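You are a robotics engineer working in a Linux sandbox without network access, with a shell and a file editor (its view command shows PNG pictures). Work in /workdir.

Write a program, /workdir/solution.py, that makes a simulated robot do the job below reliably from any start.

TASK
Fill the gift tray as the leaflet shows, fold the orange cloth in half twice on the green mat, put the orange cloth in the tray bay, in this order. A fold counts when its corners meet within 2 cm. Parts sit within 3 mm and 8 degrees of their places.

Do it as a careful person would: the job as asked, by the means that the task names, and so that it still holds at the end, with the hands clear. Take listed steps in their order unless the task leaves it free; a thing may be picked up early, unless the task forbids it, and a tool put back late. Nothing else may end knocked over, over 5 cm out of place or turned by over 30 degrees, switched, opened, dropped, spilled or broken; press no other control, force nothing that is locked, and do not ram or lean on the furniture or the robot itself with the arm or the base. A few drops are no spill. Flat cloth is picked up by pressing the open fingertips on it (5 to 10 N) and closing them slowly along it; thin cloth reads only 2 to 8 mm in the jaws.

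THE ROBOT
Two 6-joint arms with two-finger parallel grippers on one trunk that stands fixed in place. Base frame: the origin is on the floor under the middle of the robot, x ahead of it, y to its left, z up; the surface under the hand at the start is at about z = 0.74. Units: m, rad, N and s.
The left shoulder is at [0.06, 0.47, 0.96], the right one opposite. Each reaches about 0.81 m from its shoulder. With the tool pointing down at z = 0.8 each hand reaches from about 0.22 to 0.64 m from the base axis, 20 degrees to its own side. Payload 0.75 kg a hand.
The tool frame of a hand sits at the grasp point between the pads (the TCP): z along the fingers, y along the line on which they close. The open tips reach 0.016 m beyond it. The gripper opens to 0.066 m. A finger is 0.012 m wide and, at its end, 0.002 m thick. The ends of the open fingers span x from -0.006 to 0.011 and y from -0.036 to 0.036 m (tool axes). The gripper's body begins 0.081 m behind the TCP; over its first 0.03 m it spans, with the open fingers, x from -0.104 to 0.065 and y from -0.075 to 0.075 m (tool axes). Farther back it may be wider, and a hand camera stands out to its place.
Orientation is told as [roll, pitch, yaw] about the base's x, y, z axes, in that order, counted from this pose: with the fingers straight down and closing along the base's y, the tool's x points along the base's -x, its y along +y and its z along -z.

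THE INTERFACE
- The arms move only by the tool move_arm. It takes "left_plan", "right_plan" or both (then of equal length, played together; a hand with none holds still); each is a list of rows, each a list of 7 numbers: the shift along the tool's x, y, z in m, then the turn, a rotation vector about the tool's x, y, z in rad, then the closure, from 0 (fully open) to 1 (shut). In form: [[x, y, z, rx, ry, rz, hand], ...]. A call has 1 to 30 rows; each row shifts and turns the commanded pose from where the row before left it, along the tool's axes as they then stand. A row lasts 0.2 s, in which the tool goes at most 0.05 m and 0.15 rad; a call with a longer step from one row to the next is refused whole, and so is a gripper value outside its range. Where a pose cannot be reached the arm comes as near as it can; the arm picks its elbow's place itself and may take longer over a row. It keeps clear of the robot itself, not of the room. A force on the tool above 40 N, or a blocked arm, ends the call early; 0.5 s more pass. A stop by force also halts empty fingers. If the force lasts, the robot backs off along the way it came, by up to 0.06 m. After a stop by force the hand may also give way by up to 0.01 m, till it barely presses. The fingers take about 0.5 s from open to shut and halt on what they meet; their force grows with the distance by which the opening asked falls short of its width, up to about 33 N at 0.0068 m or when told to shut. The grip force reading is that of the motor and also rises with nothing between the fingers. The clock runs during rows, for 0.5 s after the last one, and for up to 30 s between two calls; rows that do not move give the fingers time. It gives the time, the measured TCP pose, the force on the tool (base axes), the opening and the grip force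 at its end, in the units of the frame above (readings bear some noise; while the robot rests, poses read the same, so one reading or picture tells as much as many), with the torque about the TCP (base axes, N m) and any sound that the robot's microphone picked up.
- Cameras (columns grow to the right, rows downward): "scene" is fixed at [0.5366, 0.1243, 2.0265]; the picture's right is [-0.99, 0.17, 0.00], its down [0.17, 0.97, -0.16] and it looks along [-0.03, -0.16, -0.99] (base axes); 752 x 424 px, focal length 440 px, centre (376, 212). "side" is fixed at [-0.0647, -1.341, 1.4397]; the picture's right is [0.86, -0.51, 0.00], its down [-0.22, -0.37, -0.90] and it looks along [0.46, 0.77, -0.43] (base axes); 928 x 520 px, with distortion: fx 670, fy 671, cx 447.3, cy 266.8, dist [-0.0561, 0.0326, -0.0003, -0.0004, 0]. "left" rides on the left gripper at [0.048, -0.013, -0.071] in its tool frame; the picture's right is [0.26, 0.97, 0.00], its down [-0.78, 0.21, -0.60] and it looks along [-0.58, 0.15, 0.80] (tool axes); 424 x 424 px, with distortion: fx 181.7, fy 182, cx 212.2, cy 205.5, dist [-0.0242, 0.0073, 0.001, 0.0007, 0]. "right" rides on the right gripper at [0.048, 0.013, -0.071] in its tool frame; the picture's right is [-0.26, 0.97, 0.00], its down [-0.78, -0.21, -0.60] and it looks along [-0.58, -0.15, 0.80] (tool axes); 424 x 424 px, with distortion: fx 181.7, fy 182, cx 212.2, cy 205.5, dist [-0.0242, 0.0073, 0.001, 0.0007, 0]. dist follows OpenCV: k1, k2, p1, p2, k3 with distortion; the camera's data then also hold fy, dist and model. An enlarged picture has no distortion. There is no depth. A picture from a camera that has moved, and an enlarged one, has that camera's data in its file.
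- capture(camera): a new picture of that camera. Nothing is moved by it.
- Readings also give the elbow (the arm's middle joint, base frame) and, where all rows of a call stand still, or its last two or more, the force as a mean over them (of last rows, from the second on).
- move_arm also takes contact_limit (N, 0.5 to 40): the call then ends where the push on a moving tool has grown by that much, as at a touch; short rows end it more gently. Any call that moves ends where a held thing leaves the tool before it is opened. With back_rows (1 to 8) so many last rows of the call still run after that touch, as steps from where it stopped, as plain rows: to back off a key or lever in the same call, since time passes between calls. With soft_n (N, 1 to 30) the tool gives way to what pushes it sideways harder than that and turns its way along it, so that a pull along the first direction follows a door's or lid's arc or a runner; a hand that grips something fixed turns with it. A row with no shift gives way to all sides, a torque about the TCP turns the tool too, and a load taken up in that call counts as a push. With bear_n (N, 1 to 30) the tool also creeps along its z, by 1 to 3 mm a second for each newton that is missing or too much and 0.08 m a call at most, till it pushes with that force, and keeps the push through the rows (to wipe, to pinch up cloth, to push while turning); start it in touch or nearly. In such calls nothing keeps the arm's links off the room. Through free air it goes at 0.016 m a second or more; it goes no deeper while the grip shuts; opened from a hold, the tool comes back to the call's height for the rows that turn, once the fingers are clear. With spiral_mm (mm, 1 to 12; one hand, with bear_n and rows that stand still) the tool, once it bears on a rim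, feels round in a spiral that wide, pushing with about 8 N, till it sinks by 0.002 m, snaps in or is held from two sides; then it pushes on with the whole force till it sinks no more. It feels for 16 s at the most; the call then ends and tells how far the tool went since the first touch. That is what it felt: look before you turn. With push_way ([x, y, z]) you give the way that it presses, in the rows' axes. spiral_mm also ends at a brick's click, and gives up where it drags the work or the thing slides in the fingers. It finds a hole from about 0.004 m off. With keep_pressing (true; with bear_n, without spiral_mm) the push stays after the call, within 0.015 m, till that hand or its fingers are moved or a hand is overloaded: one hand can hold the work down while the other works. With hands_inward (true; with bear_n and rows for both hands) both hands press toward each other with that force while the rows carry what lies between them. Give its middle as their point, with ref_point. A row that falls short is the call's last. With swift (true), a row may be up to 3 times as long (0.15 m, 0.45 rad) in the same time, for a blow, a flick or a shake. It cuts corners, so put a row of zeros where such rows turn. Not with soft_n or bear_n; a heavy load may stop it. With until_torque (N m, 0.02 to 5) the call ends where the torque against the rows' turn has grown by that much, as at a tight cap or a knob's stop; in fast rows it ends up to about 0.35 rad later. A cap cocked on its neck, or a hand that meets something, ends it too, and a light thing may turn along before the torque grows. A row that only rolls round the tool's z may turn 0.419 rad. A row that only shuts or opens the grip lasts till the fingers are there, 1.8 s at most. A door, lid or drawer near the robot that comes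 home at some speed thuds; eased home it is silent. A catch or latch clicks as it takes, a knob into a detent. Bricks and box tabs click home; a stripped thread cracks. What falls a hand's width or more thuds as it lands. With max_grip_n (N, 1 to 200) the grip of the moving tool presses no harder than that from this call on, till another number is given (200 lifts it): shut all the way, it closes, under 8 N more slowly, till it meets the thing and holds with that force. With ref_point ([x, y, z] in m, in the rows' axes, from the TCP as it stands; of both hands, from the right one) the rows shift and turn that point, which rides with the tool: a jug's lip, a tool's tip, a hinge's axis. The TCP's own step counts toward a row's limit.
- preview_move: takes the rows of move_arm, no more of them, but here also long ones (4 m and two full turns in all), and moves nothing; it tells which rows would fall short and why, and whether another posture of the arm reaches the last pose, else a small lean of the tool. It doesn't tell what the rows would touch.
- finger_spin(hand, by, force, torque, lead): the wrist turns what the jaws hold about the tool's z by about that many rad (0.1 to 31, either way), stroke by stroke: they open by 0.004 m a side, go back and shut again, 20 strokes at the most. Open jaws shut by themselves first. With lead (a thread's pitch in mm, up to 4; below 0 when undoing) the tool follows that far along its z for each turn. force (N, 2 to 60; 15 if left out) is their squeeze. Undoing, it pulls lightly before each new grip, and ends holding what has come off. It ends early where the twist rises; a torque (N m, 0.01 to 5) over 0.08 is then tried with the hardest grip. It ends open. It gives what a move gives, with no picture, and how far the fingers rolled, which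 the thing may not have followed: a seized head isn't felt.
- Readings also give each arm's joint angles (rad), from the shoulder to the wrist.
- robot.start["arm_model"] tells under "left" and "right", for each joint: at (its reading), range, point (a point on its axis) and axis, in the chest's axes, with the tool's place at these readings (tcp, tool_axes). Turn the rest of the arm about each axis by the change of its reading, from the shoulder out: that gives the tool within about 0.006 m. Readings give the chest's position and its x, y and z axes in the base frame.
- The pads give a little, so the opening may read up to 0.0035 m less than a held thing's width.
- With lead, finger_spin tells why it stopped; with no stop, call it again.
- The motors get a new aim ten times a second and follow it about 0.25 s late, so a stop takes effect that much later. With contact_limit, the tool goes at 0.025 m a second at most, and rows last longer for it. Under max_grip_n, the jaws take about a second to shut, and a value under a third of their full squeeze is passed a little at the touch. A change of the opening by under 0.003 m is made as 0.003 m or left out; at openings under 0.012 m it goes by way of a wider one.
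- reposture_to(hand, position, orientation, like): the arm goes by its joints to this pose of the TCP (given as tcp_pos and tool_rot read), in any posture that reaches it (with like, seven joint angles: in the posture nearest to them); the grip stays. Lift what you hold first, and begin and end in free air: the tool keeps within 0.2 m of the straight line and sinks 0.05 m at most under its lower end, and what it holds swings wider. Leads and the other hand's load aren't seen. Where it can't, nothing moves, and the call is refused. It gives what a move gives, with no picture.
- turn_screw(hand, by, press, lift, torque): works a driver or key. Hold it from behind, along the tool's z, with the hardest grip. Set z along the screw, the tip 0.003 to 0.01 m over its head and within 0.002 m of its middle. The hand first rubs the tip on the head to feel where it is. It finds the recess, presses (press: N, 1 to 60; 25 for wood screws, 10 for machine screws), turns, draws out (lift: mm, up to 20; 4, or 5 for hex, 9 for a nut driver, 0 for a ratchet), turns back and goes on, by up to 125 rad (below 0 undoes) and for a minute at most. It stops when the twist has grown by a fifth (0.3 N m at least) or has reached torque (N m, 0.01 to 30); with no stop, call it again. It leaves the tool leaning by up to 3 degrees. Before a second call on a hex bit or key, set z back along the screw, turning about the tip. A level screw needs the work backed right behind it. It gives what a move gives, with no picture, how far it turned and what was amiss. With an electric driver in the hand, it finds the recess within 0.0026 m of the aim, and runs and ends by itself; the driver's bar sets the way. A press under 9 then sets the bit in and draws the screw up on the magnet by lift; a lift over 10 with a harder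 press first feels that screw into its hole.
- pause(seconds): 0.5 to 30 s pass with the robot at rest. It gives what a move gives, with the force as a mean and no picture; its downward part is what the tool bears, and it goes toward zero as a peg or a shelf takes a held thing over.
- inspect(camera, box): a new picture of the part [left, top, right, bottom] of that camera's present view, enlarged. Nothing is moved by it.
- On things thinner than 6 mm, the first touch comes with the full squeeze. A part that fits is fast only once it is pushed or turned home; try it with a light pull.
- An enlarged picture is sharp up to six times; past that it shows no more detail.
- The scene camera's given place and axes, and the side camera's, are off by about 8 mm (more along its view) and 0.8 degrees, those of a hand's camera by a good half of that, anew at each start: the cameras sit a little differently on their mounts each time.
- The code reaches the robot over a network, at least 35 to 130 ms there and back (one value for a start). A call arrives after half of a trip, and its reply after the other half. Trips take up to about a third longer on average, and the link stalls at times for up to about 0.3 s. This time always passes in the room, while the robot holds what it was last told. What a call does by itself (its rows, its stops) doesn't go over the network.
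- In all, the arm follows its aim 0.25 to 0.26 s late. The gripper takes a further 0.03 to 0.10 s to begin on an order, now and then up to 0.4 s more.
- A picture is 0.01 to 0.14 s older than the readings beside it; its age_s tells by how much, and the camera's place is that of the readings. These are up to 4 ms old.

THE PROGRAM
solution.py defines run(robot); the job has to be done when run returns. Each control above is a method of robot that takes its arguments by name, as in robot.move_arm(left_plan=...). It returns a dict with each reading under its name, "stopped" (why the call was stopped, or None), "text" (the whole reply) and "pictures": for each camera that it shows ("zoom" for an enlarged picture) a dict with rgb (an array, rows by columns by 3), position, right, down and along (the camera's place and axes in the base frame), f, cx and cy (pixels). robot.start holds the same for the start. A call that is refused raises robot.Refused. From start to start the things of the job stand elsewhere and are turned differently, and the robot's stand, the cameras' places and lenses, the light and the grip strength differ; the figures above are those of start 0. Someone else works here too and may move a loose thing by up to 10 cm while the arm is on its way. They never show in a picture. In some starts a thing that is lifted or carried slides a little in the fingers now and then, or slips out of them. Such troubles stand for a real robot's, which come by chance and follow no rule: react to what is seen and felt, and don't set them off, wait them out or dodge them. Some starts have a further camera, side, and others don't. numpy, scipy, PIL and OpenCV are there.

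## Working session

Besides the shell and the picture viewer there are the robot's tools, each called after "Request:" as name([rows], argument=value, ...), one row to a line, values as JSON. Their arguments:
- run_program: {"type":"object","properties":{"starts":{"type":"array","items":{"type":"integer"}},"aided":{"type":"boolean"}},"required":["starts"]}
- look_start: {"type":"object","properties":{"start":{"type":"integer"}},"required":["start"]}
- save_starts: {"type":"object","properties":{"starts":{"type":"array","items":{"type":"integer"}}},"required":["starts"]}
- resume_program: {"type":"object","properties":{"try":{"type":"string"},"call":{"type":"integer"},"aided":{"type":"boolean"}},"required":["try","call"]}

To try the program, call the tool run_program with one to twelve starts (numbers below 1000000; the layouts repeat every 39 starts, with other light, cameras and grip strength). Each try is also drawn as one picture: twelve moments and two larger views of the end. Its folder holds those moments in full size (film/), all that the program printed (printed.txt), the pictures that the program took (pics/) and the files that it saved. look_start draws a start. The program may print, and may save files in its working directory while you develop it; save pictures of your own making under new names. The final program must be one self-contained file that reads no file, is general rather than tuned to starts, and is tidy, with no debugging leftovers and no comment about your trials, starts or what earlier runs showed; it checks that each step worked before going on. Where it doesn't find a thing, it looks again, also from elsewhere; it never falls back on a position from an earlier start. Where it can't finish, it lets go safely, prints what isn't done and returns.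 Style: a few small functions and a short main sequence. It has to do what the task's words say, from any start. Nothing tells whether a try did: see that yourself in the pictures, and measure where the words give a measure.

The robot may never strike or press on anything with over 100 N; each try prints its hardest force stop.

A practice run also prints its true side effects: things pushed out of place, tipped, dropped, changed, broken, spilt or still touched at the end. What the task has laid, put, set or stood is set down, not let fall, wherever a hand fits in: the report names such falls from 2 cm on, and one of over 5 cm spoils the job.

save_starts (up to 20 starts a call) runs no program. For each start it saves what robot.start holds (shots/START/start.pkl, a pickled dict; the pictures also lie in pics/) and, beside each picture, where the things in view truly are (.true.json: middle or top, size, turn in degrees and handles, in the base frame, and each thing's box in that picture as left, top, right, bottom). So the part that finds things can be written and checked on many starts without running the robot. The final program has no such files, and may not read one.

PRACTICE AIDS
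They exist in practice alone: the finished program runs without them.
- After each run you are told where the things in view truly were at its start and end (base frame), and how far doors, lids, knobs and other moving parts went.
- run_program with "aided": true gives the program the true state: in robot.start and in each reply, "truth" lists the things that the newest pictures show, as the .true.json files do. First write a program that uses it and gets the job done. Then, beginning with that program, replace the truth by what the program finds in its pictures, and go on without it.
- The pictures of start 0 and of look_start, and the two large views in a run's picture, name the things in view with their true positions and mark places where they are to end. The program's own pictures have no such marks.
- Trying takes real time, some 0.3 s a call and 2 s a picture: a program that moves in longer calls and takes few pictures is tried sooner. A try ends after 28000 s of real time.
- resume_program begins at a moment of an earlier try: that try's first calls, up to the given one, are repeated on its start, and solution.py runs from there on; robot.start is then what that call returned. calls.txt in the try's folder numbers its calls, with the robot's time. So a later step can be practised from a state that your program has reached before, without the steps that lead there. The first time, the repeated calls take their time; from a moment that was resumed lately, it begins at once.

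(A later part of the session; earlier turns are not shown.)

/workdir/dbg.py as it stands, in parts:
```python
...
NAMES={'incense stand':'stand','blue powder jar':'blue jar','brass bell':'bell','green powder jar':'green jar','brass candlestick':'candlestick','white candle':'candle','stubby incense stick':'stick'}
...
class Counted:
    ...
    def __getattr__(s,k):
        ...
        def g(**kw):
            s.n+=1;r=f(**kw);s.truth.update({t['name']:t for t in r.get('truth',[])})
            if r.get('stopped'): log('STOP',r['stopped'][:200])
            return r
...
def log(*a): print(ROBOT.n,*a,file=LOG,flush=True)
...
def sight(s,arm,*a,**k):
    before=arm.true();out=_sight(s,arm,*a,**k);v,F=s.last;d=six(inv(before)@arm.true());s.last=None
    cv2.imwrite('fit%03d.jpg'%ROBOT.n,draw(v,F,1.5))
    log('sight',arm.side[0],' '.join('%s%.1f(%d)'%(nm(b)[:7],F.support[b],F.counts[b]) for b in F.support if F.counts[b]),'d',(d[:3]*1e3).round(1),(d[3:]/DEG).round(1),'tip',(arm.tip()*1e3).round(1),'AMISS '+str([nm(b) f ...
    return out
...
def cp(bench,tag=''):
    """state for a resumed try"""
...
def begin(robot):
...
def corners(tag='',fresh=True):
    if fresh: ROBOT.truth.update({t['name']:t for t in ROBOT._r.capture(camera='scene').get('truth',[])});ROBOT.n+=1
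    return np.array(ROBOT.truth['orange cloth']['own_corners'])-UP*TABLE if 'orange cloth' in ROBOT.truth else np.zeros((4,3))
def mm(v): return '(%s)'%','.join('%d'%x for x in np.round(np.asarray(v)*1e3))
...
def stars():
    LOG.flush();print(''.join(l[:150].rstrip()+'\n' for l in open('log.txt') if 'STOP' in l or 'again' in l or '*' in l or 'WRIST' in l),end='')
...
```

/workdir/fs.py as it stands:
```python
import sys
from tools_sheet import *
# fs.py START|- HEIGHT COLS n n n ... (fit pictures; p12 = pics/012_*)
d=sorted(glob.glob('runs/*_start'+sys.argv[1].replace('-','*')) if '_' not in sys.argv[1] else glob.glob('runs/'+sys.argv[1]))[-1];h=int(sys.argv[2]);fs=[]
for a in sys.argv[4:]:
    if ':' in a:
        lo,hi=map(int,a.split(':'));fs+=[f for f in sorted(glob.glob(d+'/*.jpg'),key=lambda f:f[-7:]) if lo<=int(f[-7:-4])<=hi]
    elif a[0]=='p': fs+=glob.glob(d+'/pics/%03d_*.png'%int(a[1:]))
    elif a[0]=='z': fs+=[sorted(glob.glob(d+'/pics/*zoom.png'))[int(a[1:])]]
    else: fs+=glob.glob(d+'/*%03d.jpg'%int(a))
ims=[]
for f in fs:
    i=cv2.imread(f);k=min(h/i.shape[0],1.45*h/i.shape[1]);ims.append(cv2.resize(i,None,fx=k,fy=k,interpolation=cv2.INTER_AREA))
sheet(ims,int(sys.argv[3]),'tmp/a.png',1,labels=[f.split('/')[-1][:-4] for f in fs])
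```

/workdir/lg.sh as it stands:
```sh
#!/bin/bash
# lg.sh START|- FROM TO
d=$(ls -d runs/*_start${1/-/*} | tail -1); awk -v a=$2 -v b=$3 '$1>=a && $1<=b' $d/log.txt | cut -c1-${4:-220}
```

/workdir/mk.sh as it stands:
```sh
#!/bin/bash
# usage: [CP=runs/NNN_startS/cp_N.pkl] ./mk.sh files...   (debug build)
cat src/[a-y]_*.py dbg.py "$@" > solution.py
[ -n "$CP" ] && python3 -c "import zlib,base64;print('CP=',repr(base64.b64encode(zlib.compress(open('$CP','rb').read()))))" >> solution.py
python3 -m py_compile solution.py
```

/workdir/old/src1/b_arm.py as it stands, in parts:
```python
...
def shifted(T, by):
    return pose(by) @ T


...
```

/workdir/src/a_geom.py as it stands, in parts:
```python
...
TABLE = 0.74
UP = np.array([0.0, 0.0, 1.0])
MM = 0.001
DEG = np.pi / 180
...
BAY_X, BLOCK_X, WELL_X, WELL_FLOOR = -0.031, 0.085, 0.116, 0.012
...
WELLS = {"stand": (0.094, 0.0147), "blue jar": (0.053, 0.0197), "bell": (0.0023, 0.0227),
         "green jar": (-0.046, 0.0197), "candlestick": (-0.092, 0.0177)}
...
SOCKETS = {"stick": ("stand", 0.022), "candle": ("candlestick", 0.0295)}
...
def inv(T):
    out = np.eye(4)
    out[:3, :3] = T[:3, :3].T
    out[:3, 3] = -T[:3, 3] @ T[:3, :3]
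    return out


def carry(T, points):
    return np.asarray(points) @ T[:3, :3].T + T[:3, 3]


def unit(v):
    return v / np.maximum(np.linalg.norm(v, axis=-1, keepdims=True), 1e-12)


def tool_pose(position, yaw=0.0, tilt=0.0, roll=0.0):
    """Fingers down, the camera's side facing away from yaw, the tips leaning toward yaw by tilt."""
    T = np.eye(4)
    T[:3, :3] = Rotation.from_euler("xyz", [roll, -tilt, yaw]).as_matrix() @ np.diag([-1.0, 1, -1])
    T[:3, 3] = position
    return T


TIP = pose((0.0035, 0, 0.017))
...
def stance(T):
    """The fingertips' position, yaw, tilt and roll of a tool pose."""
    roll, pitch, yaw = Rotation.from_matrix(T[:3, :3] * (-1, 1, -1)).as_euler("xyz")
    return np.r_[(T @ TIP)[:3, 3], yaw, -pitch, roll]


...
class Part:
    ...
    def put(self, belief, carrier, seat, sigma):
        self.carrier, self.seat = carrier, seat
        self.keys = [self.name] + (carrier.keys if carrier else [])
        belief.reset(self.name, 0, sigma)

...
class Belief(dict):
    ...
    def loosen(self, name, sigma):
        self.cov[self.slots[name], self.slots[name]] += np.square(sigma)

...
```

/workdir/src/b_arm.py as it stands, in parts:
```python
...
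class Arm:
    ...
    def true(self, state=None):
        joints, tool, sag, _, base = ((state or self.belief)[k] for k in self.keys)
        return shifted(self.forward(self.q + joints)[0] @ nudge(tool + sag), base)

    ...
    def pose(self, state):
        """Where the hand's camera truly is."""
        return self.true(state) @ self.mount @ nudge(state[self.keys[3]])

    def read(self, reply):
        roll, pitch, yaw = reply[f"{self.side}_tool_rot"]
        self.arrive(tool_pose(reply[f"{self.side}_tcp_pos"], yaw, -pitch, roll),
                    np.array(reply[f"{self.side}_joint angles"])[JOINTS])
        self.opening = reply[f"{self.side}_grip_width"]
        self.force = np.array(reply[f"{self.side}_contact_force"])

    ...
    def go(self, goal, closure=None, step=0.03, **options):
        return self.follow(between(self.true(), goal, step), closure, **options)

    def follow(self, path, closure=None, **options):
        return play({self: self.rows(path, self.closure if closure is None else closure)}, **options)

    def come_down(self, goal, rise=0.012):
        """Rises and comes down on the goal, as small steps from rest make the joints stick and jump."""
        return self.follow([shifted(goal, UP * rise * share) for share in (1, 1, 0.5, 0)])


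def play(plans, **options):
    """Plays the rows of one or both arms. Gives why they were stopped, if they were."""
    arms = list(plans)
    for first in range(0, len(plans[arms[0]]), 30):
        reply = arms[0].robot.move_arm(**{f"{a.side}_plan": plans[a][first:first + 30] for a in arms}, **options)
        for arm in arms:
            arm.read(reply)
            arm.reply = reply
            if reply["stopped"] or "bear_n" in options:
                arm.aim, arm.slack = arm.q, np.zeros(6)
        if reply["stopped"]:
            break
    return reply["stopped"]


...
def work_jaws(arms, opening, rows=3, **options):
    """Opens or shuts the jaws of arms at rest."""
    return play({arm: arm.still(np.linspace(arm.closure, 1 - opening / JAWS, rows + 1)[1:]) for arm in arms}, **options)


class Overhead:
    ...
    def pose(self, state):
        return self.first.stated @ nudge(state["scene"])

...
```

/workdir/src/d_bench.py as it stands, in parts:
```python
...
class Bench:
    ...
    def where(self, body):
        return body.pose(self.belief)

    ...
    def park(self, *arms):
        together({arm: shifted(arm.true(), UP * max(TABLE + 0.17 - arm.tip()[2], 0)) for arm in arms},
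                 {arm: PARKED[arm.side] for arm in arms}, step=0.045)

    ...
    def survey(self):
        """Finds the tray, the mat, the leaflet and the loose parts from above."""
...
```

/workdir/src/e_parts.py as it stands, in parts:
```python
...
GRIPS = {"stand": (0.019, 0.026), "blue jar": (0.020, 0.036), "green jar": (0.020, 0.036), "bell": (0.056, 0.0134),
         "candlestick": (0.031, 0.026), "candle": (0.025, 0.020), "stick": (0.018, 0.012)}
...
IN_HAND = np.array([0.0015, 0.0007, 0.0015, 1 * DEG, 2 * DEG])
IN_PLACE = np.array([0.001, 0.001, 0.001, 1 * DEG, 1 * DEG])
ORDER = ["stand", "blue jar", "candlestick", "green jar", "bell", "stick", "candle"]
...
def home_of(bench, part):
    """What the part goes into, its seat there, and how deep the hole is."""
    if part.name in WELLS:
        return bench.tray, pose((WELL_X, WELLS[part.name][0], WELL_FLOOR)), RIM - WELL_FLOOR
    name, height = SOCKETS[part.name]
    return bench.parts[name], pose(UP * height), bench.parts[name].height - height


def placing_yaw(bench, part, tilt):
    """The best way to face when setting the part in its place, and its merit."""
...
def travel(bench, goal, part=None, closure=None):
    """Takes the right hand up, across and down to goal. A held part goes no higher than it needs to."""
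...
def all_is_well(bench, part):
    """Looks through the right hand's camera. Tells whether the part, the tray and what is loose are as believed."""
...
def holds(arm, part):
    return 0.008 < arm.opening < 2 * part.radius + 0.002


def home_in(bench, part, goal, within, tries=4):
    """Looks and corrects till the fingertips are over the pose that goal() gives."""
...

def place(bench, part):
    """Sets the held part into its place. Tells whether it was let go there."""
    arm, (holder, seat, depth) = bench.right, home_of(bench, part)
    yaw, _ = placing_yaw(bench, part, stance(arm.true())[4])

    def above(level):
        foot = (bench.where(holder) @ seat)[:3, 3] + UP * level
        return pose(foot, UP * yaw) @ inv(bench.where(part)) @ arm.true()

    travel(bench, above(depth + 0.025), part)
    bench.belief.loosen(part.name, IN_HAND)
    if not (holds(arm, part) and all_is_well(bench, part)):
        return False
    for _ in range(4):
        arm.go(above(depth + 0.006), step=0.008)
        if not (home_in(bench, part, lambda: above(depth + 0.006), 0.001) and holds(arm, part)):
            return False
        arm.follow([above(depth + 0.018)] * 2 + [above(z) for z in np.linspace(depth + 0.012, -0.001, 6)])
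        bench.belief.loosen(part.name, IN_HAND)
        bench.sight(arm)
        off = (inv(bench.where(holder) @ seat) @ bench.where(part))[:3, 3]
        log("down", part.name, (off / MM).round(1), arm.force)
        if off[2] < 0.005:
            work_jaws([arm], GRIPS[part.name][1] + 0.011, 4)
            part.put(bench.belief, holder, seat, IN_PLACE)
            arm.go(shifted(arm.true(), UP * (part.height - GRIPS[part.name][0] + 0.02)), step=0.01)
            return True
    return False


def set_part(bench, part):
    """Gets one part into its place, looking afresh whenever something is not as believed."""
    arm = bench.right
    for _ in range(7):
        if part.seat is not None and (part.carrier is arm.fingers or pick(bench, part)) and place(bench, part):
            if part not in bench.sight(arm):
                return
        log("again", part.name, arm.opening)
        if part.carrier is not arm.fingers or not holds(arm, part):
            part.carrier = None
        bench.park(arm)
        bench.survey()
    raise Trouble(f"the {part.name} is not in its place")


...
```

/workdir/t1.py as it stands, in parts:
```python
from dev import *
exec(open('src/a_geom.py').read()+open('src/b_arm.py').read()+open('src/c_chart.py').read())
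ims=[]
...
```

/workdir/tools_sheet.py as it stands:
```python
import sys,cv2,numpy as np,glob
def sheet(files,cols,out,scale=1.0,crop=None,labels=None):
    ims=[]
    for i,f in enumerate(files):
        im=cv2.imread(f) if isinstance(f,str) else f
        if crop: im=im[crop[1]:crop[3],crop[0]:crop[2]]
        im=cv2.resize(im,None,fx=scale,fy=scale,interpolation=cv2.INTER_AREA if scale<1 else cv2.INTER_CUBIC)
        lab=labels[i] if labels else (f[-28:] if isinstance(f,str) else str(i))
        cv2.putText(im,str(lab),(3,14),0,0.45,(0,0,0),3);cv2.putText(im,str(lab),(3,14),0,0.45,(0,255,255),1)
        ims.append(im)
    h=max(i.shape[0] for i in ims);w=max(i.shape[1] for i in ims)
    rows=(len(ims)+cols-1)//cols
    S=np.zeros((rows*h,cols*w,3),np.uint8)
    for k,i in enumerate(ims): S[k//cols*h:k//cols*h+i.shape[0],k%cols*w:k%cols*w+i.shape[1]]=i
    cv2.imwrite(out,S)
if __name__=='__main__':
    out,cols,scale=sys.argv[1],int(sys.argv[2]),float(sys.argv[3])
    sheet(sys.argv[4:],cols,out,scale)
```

```bash
cd /workdir; python3 - <<'EOF'
import re
p='src/b_arm.py';s=open(p).read()
old=s[s.index('    def come_down('):s.index('def play(')]
new='''    def come_down(self, goal):
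        """Backs off and comes down on the goal with a run-up in every joint, as they stick and jump from rest."""
        tip = (goal @ TIP)[:3, 3]
        out = unit((tip - self.shoulder) * (1, 1, 0))
        lean = (2.5 * np.cross(out, UP) + 1.5 * out) * DEG
        self.follow([pose(tip + UP * 0.01 * share, lean * share) @ pose(-tip) @ goal for share in (1, 1, 0.5, 0, 0, 0)])


'''
s=s.replace(old,new);open(p,'w').write(s)
p='src/e_parts.py';s=open(p).read()
old=s[s.index('def place('):s.index('def set_part(')]
new='''def misplacement(bench, part):
    """How far the part's foot is beside its place, how far above it, and by how much the part leans."""
    holder, seat, _ = home_of(bench, part)
    T = inv(bench.where(holder) @ seat) @ bench.where(part)
    return np.hypot(*T[:2, 3]), T[2, 3], np.hypot(*T[:2, 2])


def lower(bench, part, above):
    """Lowers the part in short steps for as long as it follows. Tells whether it stands on the bottom."""
    before = np.inf
    while True:
        bench.belief.loosen(part.name, IN_HAND / 2)
        seen = all_is_well(bench, part)
        beside, height, lean = misplacement(bench, part)
        log("down", part.name, np.round([beside / MM, height / MM, lean / DEG], 1), bench.right.force, true_off(bench, part))
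        if not seen or beside > 0.0028 or lean > 6 * DEG:
            return False
        if height < 0.002 or height > before - 0.001:
            return height < 0.004
        before = height
        bench.right.follow([above(max(height - step, -0.001)) for step in (0.003, 0.006, 0.006)])


def place(bench, part):
    """Sets the held part into its place. Tells whether it was let go there."""
    arm, (holder, seat, depth) = bench.right, home_of(bench, part)
    yaw, _ = placing_yaw(bench, part, stance(arm.true())[4])

    def above(level):
        foot = (bench.where(holder) @ seat)[:3, 3] + UP * level
        return pose(foot, UP * yaw) @ inv(bench.where(part)) @ arm.true()

    travel(bench, above(depth + 0.025), part)
    for _ in range(6):
        bench.belief.loosen(part.name, IN_HAND)
        if not (holds(arm, part) and all_is_well(bench, part)):
            return False
        arm.come_down(above(depth + 0.005))
        if not (home_in(bench, part, lambda: above(depth + 0.005), 0.0012) and holds(arm, part)):
            return False
        log("over", part.name, np.round(np.array(misplacement(bench, part)) / (MM, MM, DEG), 1), true_off(bench, part))
        arm.come_down(above(depth - 0.003))
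        if lower(bench, part, above):
            work_jaws([arm], GRIPS[part.name][1] + 0.011, 4)
            part.put(bench.belief, holder, seat, IN_PLACE)
            arm.go(shifted(arm.true(), UP * (part.height - GRIPS[part.name][0] + 0.02)), step=0.01)
            return True
        log("miss*", part.name)
        arm.go(shifted(arm.true(), UP * (depth + 0.02 - misplacement(bench, part)[1])), step=0.01)
    return False


'''
s=s.replace(old,new);open(p,'w').write(s)
open('dbg.py','a').write('''
RN={v:k for k,v in NAMES.items()}
def true_off(b,part,base=None):
    T=ROBOT.truth
    if RN[part.name] not in T: return ''
    t=T[RN[part.name]];tr=T['red-lined gift tray'];w=part.name if part.name in WELLS else SOCKETS[part.name][0]
    home=carry(pose(tr['centre'],UP*(tr['yaw']+90)*DEG),(WELL_X,WELLS[w][0],0))
    z=t['foot_top_z'][0]-TABLE-WELL_FLOOR-(0 if part.name in WELLS else SOCKETS[part.name][1])
    return 'T%s%d'%(mm(np.r_[(np.array(t['centre'])-home)[:2],z]),t['tilt'])
def tray_state(b):
    corners();log('*','tray',*[n[:5]+true_off(b,p)[1:] for n,p in b.parts.items()])
''')
EOF
cat > z1.py <<'EOF'
def run(robot):
    b=begin(robot);b.park(*b.arms);b.survey()
    x,y=b.belief['tray'][:2]
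    for p,yaw,tilt in(((.32,y,.93),0,10),((.38,y+.17,.9),60,0)):
        b.right.go(tool_pose(p,yaw*DEG,tilt*DEG),step=.045);b.sight(b.right)
    try:
        for name in ORDER: cp(b,name);set_part(b,b.parts[name])
        b.park(b.right);tray_state(b);cp(b,'filled')
    except Trouble as e: print(e)
    stars()
EOF
./mk.sh z1.py
```

```text
(no output)
```

Request:
run_program(starts=[7,8,27,20], aided=true)

```text
start 7: the program ran to its end; ended at 302 s after 224 calls; force stops 0; side effects: none; picture: runs/083_start7/film.png
truly, at the start (base frame, m): incense stand middle [0.546, -0.181, 0.757], turned -30.0 degrees; blue powder jar middle [0.379, -0.103, 0.765], turned 17.0 degrees; brass bell middle [0.618, -0.109, 0.779], turned -124.0 degrees; green powder jar middle [0.47, -0.202, 0.765], turned 163.0 degrees; brass candlestick middle [0.455, -0.122, 0.763], turned -78.0 degrees; white candle middle [0.314, -0.145, 0.765], turned 74.0 degrees; stubby incense stick middle [0.633, -0.212, 0.758], turned -41.0 degrees; orange cloth middle [0.491, 0.099, 0.742], its own corners [[0.31, 0.251, 0.74], [0.333, -0.078, 0.74], [0.672, -0.055, 0.74], [0.649, 0.275, 0.74]], 100% lying open; green mat top [0.547, -0.08, 0.74], turned -90.0 degrees; tray bay top [0.365, -0.385, 0.745], turned -90.0 degrees; red-lined gift tray middle [0.396, -0.385, 0.752], turned -90.0 degrees
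truly, at the end (base frame, m): incense stand middle [0.513, -0.29, 0.769], turned -30.0 degrees; blue powder jar middle [0.512, -0.333, 0.777], turned 17.0 degrees; brass bell middle [0.513, -0.382, 0.791], turned 106.0 degrees; green powder jar middle [0.513, -0.43, 0.777], turned 168.0 degrees; brass candlestick middle [0.513, -0.478, 0.775], turned -79.0 degrees; white candle middle [0.512, -0.478, 0.807], turned 74.0 degrees; stubby incense stick middle [0.513, -0.29, 0.792], turned -146.0 degrees; orange cloth middle [0.491, 0.099, 0.742], its own corners [[0.31, 0.251, 0.74], [0.333, -0.078, 0.74], [0.672, -0.055, 0.74], [0.649, 0.275, 0.74]], 100% lying open; green mat top [0.547, -0.08, 0.74], turned -90.0 degrees; tray bay top [0.365, -0.385, 0.745], turned -90.0 degrees; gold parcel middle [0.337, -0.775, 0.757], turned -85.0 degrees; wick packet middle [0.447, -0.775, 0.755], turned -93.0 degrees; floor fan vanes middle [0.447, 0.784, 0.99], turned to 0.0 degrees (shut 0.0, open 180.0); red-lined gift tray middle [0.396, -0.385, 0.752], turned -90.0 degrees; teal box lid flap middle [0.412, -0.883, 0.741], turned to 0.0 degrees (shut 90.0, open 0.0)
truly, parts that move: floor fan vanes turns from 0 (shut) to 180 (open) degrees: 0 at the start, 0 to 0 on the way, 0 at the end; teal box lid flap turns from 90 (shut) to 0 (open) degrees: 0 at the start, 0 to 0 on the way, 0 at the end
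71 STOP stopped in row 5 (right hand): the held thing left the tool; the commanded pose is now the measured one
71 again candlestick 0.0
139 STOP stopped in row 7 (right hand): the held thing left the tool; the commanded pose is now the measured one
139 again bell 0.0
224 * tray stand(1,1,0)0 blue (0,-1,0)0 green(1,1,0)0 bell(1,1,0)0 candl(1,-1,0)0 candl(0,-1,1)0 stick(1,1,0)0

start 8: the program ran to its end; ended at 290 s after 211 calls; force stops 0; side effects: none; picture: runs/083_start8/film.png
truly, at the start (base frame, m): incense stand middle [0.596, -0.095, 0.757], turned 161.0 degrees; blue powder jar middle [0.394, -0.145, 0.765], turned -51.0 degrees; brass bell middle [0.511, -0.171, 0.779], turned -92.0 degrees; green powder jar middle [0.437, -0.217, 0.765], turned 135.0 degrees; brass candlestick middle [0.368, -0.21, 0.763], turned 116.0 degrees; white candle middle [0.586, -0.235, 0.765], turned 67.0 degrees; stubby incense stick middle [0.305, -0.158, 0.758], turned 50.0 degrees; orange cloth middle [0.426, 0.134, 0.742], its own corners [[0.266, 0.308, 0.74], [0.246, -0.021, 0.74], [0.586, -0.042, 0.74], [0.605, 0.288, 0.74]], 100% lying open; green mat top [0.547, -0.08, 0.74], turned -90.0 degrees; tray bay top [0.365, -0.385, 0.745], turned -90.0 degrees; red-lined gift tray middle [0.396, -0.385, 0.752], turned -90.0 degrees; leaflet middle [0.772, -0.271, 0.873], turned -84.0 degrees
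truly, at the end (base frame, m): incense stand middle [0.512, -0.291, 0.769], turned 26.0 degrees; blue powder jar middle [0.511, -0.332, 0.777], turned -51.0 degrees; brass bell middle [0.513, -0.382, 0.791], turned -100.0 degrees; green powder jar middle [0.512, -0.43, 0.777], turned 134.0 degrees; brass candlestick middle [0.511, -0.477, 0.775], turned 116.0 degrees; white candle middle [0.512, -0.476, 0.807], turned 66.0 degrees; stubby incense stick middle [0.512, -0.291, 0.792], turned 51.0 degrees; orange cloth middle [0.426, 0.134, 0.742], its own corners [[0.266, 0.308, 0.74], [0.246, -0.021, 0.74], [0.586, -0.042, 0.74], [0.605, 0.288, 0.74]], 100% lying open; green mat top [0.547, -0.08, 0.74], turned -90.0 degrees; tray bay top [0.365, -0.385, 0.745], turned -90.0 degrees; gold parcel middle [0.337, -0.775, 0.757], turned -85.0 degrees; wick packet middle [0.447, -0.775, 0.755], turned -93.0 degrees; floor fan vanes middle [0.447, 0.785, 0.99], turned to 0.0 degrees (shut 0.0, open 180.0); red-lined gift tray middle [0.396, -0.385, 0.752], turned -90.0 degrees; teal box lid flap middle [0.412, -0.883, 0.741], turned to 0.0 degrees (shut 90.0, open 0.0)
truly, parts that move: floor fan vanes turns from 0 (shut) to 180 (open) degrees: 0 at the start, 0 to 0 on the way, 0 at the end; teal box lid flap turns from 90 (shut) to 0 (open) degrees: 0 at the start, 0 to 0 on the way, 0 at the end
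130 STOP stopped in row 5 (right hand): the held thing left the tool; the commanded pose is now the measured one
130 again bell 0.0
211 * tray stand(0,0,0)0 blue (-1,0,0)0 green(0,1,0)0 bell(1,1,0)0 candl(-1,0,0)0 candl(0,1,1)0 stick(0,0,0)0

start 27: the program ran to its end; ended at 233 s after 181 calls; force stops 0; side effects: none; picture: runs/083_start27/film.png
truly, at the start (base frame, m): incense stand middle [0.525, -0.314, 0.757], turned -153.0 degrees; blue powder jar middle [0.499, -0.257, 0.765], turned -121.0 degrees; brass bell middle [0.665, -0.249, 0.779], turned 115.0 degrees; green powder jar middle [0.668, -0.36, 0.765], turned 100.0 degrees; brass candlestick middle [0.395, -0.237, 0.763], turned -125.0 degrees; white candle middle [0.453, -0.316, 0.765], turned 129.0 degrees; stubby incense stick middle [0.568, -0.272, 0.758], turned 13.0 degrees; orange cloth middle [0.486, 0.018, 0.742], its own corners [[0.305, 0.17, 0.74], [0.327, -0.158, 0.74], [0.667, -0.136, 0.74], [0.644, 0.193, 0.74]], 100% lying open; green mat top [0.597, -0.18, 0.74], turned -90.0 degrees; tray bay top [0.415, -0.485, 0.745], turned -90.0 degrees; red-lined gift tray middle [0.446, -0.485, 0.752], turned -90.0 degrees
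truly, at the end (base frame, m): incense stand middle [0.563, -0.391, 0.769], turned -150.0 degrees; blue powder jar middle [0.562, -0.432, 0.777], turned -122.0 degrees; brass bell middle [0.561, -0.483, 0.791], turned 25.0 degrees; green powder jar middle [0.563, -0.531, 0.777], turned 146.0 degrees; brass candlestick middle [0.563, -0.576, 0.775], turned -121.0 degrees; white candle middle [0.563, -0.576, 0.807], turned 127.0 degrees; stubby incense stick middle [0.563, -0.39, 0.792], turned 13.0 degrees; orange cloth middle [0.486, 0.018, 0.742], its own corners [[0.305, 0.17, 0.74], [0.327, -0.158, 0.74], [0.667, -0.136, 0.74], [0.644, 0.193, 0.74]], 100% lying open; green mat top [0.597, -0.18, 0.74], turned -90.0 degrees; tray bay top [0.415, -0.485, 0.745], turned -90.0 degrees; floor fan vanes middle [0.497, 0.684, 0.99], turned to 0.0 degrees (shut 0.0, open 180.0); red-lined gift tray middle [0.446, -0.485, 0.752], turned -90.0 degrees; gold parcel middle [0.387, -0.875, 0.757], turned -85.0 degrees; wick packet middle [0.497, -0.875, 0.755], turned -93.0 degrees
truly, parts that move: floor fan vanes turns from 0 (shut) to 180 (open) degrees: 0 at the start, 0 to 0 on the way, 0 at the end; teal box lid flap turns from 90 (shut) to 0 (open) degrees: 0 at the start, 0 to 0 on the way, 0 at the end
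60 again candlestick 0.0415
181 * tray stand(1,0,0)0 blue (0,0,0)0 green(1,0,0)0 bell(-1,0,0)0 candl(1,1,0)0 candl(1,1,1)0 stick(1,1,0)0

start 20: the program ran to its end; ended at 232 s after 180 calls; force stops 0; side effects: none; picture: runs/083_start20/film.png
truly, at the start (base frame, m): incense stand middle [0.441, -0.216, 0.757], turned 123.0 degrees; blue powder jar middle [0.556, -0.294, 0.765], turned 106.0 degrees; brass bell middle [0.447, -0.288, 0.779], turned -110.0 degrees; green powder jar middle [0.585, -0.22, 0.765], turned -39.0 degrees; brass candlestick middle [0.362, -0.216, 0.763], turned 79.0 degrees; white candle middle [0.36, -0.303, 0.765], turned -97.0 degrees; stubby incense stick middle [0.3, -0.198, 0.758], turned -62.0 degrees; orange cloth middle [0.436, 0.045, 0.742], its own corners [[0.227, 0.156, 0.74], [0.318, -0.161, 0.74], [0.645, -0.068, 0.74], [0.554, 0.25, 0.74]], 100% lying open; green mat top [0.547, -0.18, 0.74], turned -90.0 degrees; tray bay top [0.365, -0.485, 0.745], turned -90.0 degrees; red-lined gift tray middle [0.396, -0.485, 0.752], turned -90.0 degrees
truly, at the end (base frame, m): incense stand middle [0.512, -0.391, 0.769], turned 124.0 degrees; blue powder jar middle [0.513, -0.432, 0.777], turned 106.0 degrees; brass bell middle [0.512, -0.482, 0.791], turned -110.0 degrees; green powder jar middle [0.511, -0.531, 0.777], turned -24.0 degrees; brass candlestick middle [0.513, -0.577, 0.775], turned 78.0 degrees; white candle middle [0.514, -0.576, 0.807], turned -97.0 degrees; stubby incense stick middle [0.513, -0.391, 0.792], turned -61.0 degrees; orange cloth middle [0.436, 0.045, 0.742], its own corners [[0.227, 0.156, 0.74], [0.318, -0.161, 0.74], [0.645, -0.068, 0.74], [0.554, 0.25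, 0.74]], 100% lying open; green mat top [0.547, -0.18, 0.74], turned -90.0 degrees; tray bay top [0.365, -0.485, 0.745], turned -90.0 degrees; floor fan vanes middle [0.447, 0.684, 0.99], turned to 0.0 degrees (shut 0.0, open 180.0); red-lined gift tray middle [0.396, -0.485, 0.752], turned -90.0 degrees; gold parcel middle [0.337, -0.875, 0.757], turned -85.0 degrees; wick packet middle [0.447, -0.875, 0.755], turned -93.0 degrees
truly, parts that move: floor fan vanes turns from 0 (shut) to 180 (open) degrees: 0 at the start, 0 to 0 on the way, 0 at the end; teal box lid flap turns from 90 (shut) to 0 (open) degrees: 0 at the start, 0 to 0 on the way, 0 at the end
32 again blue jar 0.0516
180 * tray stand(0,0,0)0 blue (1,0,0)0 green(-1,0,0)0 bell(0,1,0)0 candl(1,0,0)0 candl(2,1,1)0 stick(1,0,0)0
```

```bash
cd /workdir; ./lg.sh 7 58 80 170; ./lg.sh 7 128 146 170; ./lg.sh 8 120 136 170; grep -h "down\|over" runs/083_start8/log.txt | head -40; sed -n '68,73p;137,140p' runs/083_start7/calls.txt | cut -c1-200
```

```text
59 sight r tray0.9(227) fing1.0(158) stand1.0(61) blue ja1.0(52) mat1.0(51) d [-0.9 -1.1 -0.2] [-0.  -0.1  0.1] tip [ 512.1 -331.5  818.4] 
59 checkpoint candlestick
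62 sight r fing1.0(158) green j0.6(66) bell1.0(102) candles0.8(67) candle1.0(57) stick0.9(11) mat1.0(47) d [-2.1  1.1 -1.4] [-0.1 -0.   0.1] tip [ 460.7 -116.4  843.7] 
64 sight r fing1.0(158) green j0.6(77) bell0.9(100) candles1.0(91) candle1.0(21) mat1.0(53) d [-2.   0.6 -0. ] [ 0.1  0.1 -0. ] tip [ 454.7 -120.8  792.3] 
66 sight r fing1.0(158) green j0.6(75) bell0.9(99) candles1.0(91) candle1.0(20) mat1.0(57) d [-2.   0.3 -0.2] [-0.1  0.  -0. ] tip [ 457.1 -121.2  789.8] 
68 sight r fing1.0(158) green j0.7(80) bell1.0(50) candles0.9(113) mat1.0(57) d [-1.8  0.6 -0.3] [-0.1  0.  -0.1] tip [ 457.4 -121.   771.9] 
71 STOP stopped in row 5 (right hand): the held thing left the tool; the commanded pose is now the measured one
71 again candlestick 0.0
76 sight r fing1.0(158) green j0.7(64) bell1.0(102) candles0.9(70) candle1.0(72) stick1.0(3) mat1.0(40) d [-1.6 -0.  -0.7] [ 0.  -0.2  0.1] tip [ 448.9 -112.9  849. ] 
78 sight r fing1.0(158) green j0.7(81) bell0.9(98) candles1.0(94) candle1.0(27) mat1.0(56) d [-1.9  0.5 -0.3] [-0.1  0.1 -0.1] tip [ 451.2 -121.2  789.1] 
80 sight r fing1.0(158) green j0.6(91) bell1.0(92) candles1.0(88) candle1.0(33) mat1.0(51) d [-1.4  0.1  0.1] [-0.   0.1  0. ] tip [ 451.7 -126.   792.1] 
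128 sight r fing1.0(148) bell1.0(116) stick1.0(42) mat0.2(112) d [-0.2  0.8 -0.6] [-0.2 -0.1  0.1] tip [ 621.9 -111.6  877.4] 
130 sight r fing1.0(153) bell1.0(144) stick1.0(53) mat0.0(64) d [-0.4  0.7 -0.8] [-0.1  0.  -0. ] tip [ 623.  -108.1  825.4] 
132 sight r fing1.0(153) bell1.0(139) stick1.0(52) mat0.0(64) d [-0.4  0.3 -0.7] [-0.1  0.  -0.1] tip [ 619.  -110.1  824.3] 
134 sight r fing1.0(153) bell0.9(143) stick1.0(53) mat0.0(59) d [-0.3  0.3 -1. ] [-0.   0.1 -0.1] tip [ 621.7 -108.8  823. ] 
136 sight r fing1.0(153) bell1.0(176) stick1.0(59) mat0.0(37) d [ 0.1  0.3 -0.5] [ 0.   0.  -0.1] tip [ 620.8 -108.5  796.4] 
139 STOP stopped in row 7 (right hand): the held thing left the tool; the commanded pose is now the measured one
139 again bell 0.0
144 sight r fing1.0(144) bell0.9(121) stick1.0(41) mat0.3(114) d [-0.3  0.7 -0.6] [-0.1 -0.   0.2] tip [615.  -93.  880.9] 
146 sight r fing1.0(153) bell1.0(147) stick1.0(57) mat0.0(64) d [-0.4  0.1 -0.4] [-0.   0.1  0.1] tip [620.7 -97.2 826.5] 
120 sight r tray1.0(116) fing0.7(169) stand1.0(23) blue ja1.0(41) green j1.0(54) bell1.0(77) candles1.0(75) candle1.0(42) mat0.7(67) d [0.3 1.1 0.2] [ 0.1  0.  -0.1] tip 
120 checkpoint bell
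123 sight r tray0.8(130) fing0.9(153) stand1.0(21) blue ja1.0(28) green j1.0(25) bell0.8(73) candles0.8(20) candle1.0(15) stick1.0(38) mat0.9(50) d [-1.4 -0.1 -0.4] [-0. 
125 sight r tray0.8(123) fing0.9(157) stand1.0(25) blue ja1.0(34) green j0.9(31) bell0.9(86) candles0.8(20) stick1.0(23) mat1.0(34) d [-1.3  0.2 -0.1] [ 0.1  0.1 -0.1] ti
127 sight r tray0.8(113) fing1.0(156) stand0.9(29) blue ja1.0(44) green j0.8(37) bell0.9(118) candles0.8(21) mat1.0(34) d [-1.   0.6  0.3] [ 0.   0.2 -0. ] tip [ 513.4 -1
130 STOP stopped in row 5 (right hand): the held thing left the tool; the commanded pose is now the measured one
130 again bell 0.0
135 sight r tray0.8(126) fing0.9(154) stand1.0(21) blue ja1.0(26) green j1.0(26) bell0.9(69) candles0.8(20) candle1.0(10) stick1.0(36) mat1.0(50) d [-1.5  0.2 -0. ] [ 0. 
29 over stand [ 0.7 17.8  0.4] T(0,-2,16)1
31 down stand [1.  8.8 0.3] [-8.9 -4.5  1.1] T(-1,-1,7)1
33 down stand [1.2 2.1 0.2] [-8.2 -4.7  2.4] T(1,-1,0)1
35 down stand [0.9 1.2 0.5] [9.1 7.1 5.7] T(1,0,0)1
54 over blue jar [ 1.  16.1  0.1] T(-1,-1,16)1
56 down blue jar [ 1.6 10.4  0.2] [-7.7 -2.3  1.8] T(0,1,10)1
58 down blue jar [0.7 3.2 0.1] [1.5 0.9 3.8] T(-1,-1,3)1
60 down blue jar [1.  0.4 0.4] [-5.3 -2.   6. ] T(-1,-1,0)1
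84 over candlestick [ 0.3 16.3  0.2] T(0,0,16)1
86 down candlestick [0.8 7.7 0.3] [-8.7 -0.1  0.8] T(0,1,7)1
88 down candlestick [1.1 1.6 0.2] [-1.   0.1  2.3] T(-1,1,1)0
111 over green jar [ 0.9 18.   0.2] T(1,1,17)2
113 down green jar [1.  8.9 0.1] [-8.8 -1.2  1. ] T(-1,0,8)2
115 down green jar [1.2 3.  0.2] [-1.4 -1.   4. ] T(1,0,2)2
117 down green jar [0.8 0.6 0.4] [ 0.8 -0.4  6.7] T(0,1,0)1
151 over bell [ 0.7 15.9  0.3] T(-2,0,15)2
153 down bell [ 0.2 10.   0.8] [-8.7 -1.5  0.2] T(-1,0,9)2
155 down bell [1.8 3.  0.2] [-1.3 -0.3  1. ] T(-1,-1,2)2
157 down bell [1.3 0.8 0.1] [-2.1 -1.3  4.7] T(0,1,0)1
176 over stick [ 0.1 17.3  0.7] T(1,0,16)1
178 down stick [2.3 8.1 0.2] [-8.5 -2.9  0.9] T(2,2,7)1
180 down stick [1.  1.7 0.3] [-2.5 -1.4  2.6] T(0,0,0)1
200 over candle [ 1.1 20.5  1.2] T(0,1,20)1
202 down candle [ 0.3 12.   0.8] [-9.   0.6  0.1] T(-1,0,12)1
204 down candle [1.1 6.1 0.5] [ 0.4 -1.   3.5] T(-1,2,6)2
206 down candle [0.4 1.  0.9] [-0.2 -0.8  5.8] T(-1,0,1)1
68 88.1 s capture
69 90.2 s move_arm
70 91.2 s move_arm
71 93.3 s move_arm
72 98.0 s move_arm
73 98.1 s capture
137 179.4 s move_arm
138 180.4 s move_arm
139 183.2 s move_arm
140 187.6 s move_arm
```

```bash
cd /workdir; python3 - <<'EOF'
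p='dbg.py';s=open(p).read()
s=s.replace("log('STOP',r['stopped'][:200])","log('STOP',r['stopped'][:70],mm(r['left_tcp_pos']),mm(r['right_tcp_pos']))")
open(p,'w').write(s)
EOF
awk '$1>=180' runs/081_start20/log.txt | cut -c1-200 | head -40; ls runs/081_start20/*.jpg | tail -22
```

```text
182 checkpoint pinched 0.295
187 * laid right (318,8,1) (-3,15,1) left (314,296,15) (18,40,-19) w [0.0204, 0.0204]
187 checkpoint fold1
191 sight l fing0.9(145) h11.0(7) h21.0(21) h30.9(23) h41.0(3) h51.0(21) h70.0(13) mat0.6(75) d [5.2 6.3 0.8] [-0.2 -0.1 -0.3] tip [432.2  -3.1 824.3] AMISS ['h6']
191 strip (322,-2,0) (328,130,0) far right (22,1,0)
195 checkpoint sail 0.119
197 sight r fing1.0(155) mat0.3(150) d [-0.3  1.1 -0.8] [-0.2 -0.1 -0. ] tip [358.4 -39.8 829.3] 
204 checkpoint scooped
209 * seen False Y (310,52) ear (-28,19,-40)
212 * seen False Y (310,52) ear (-30,-1,-29)
213 checkpoint laid
217 * FOLD2 C3 (308,280,25) (19,38,-20) (-3,-264,-24) (-3,-273,-25) max 311 w [0.02, 0.02]
218 checkpoint fold2
219 square (321,134) (312,65) (307,4) (375,2) (445,-3) (442,60) (446,130) (380,138)
221 sight r tray1.0(4) fing1.0(168) mat0.4(112) d [0.2 0.6 0.3] [-0.3 -0.2 -0. ] tip [374.5  13.6 837.5] 
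224 * shut C3 (308,282,23) (21,37,-18) (8,-268,-22) (-3,-276,-23) max 313 w [0.02, 0.0018]
224 checkpoint loop
227 * drag C3 (317,-225,18) (1,-3,-2) (-13,-322,-12) (15,-134,9) max 322 w [0.02, 0.0018]
231 * BAY C3 (315,-229,19) (0,-3,-1) (-14,-319,-14) (17,-131,9) max 319 w [0.02, 0.0244]
runs/081_start20/fit132.jpg
runs/081_start20/fit135.jpg
runs/081_start20/fit138.jpg
runs/081_start20/fit140.jpg
runs/081_start20/fit142.jpg
runs/081_start20/fit144.jpg
runs/081_start20/fit148.jpg
runs/081_start20/fit150.jpg
runs/081_start20/fit152.jpg
runs/081_start20/fit154.jpg
runs/081_start20/fit156.jpg
runs/081_start20/fit159.jpg
runs/081_start20/fit163.jpg
runs/081_start20/fit165.jpg
runs/081_start20/fit174.jpg
runs/081_start20/fit176.jpg
runs/081_start20/fit177.jpg
runs/081_start20/fit188.jpg
runs/081_start20/fit191.jpg
runs/081_start20/fit197.jpg
runs/081_start20/fit219.jpg
runs/081_start20/fit221.jpg
```

```bash
cd /workdir; awk '$1>=160 && $1<=187' runs/081_start20/log.txt | cut -c1-200; python3 fs.py 081_start20 400 3 163 165 174 176 177 188
```

```text
160 checkpoint filled
163 sight l fing1.0(154) h00.8(41) h11.0(14) h31.0(14) h41.0(19) h51.0(25) h61.0(29) h71.0(53) mat0.4(203) d [-1.1 -0.3  1.4] [-0.4 -0.2  4.5] tip [336.5 213.  921.1] 
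165 sight l tray0.9(68) fing1.0(150) stand0.6(21) blue ja0.7(19) green j0.9(15) bell0.8(33) candles1.0(6) stick0.8(17) h00.7(38) h11.0(16) h21.0(14) h31.0(29) h41.0(10) h50.7(49) mat0.1(94) d [ 8.4  4
166 flat (4,-10) (1,7) (1,8) (4,-9)
176 sight l tray0.7(69) fing1.0(147) stand0.6(20) blue ja0.6(17) green j0.8(13) bell0.4(35) candles1.0(7) stick0.1(15) h00.7(39) h20.9(14) h30.9(28) h50.4(20) h60.9(49) mat0.1(146) d [-2.5 -1.5 -1.8] 
177 sight r fing1.0(164) h11.0(39) h21.0(80) h31.0(58) h41.0(20) h50.4(5) h61.0(29) h70.7(14) mat0.1(46) d [-4.   0.  -3.3] [-0.2  1.6 -0. ] tip [476.1 -91.8 828.3] 
178 creased (16,-3) (3,-4) (4,-3) (-7,-36)
182 checkpoint pinched 0.295
187 * laid right (318,8,1) (-3,15,1) left (314,296,15) (18,40,-19) w [0.0204, 0.0204]
187 checkpoint fold1
```

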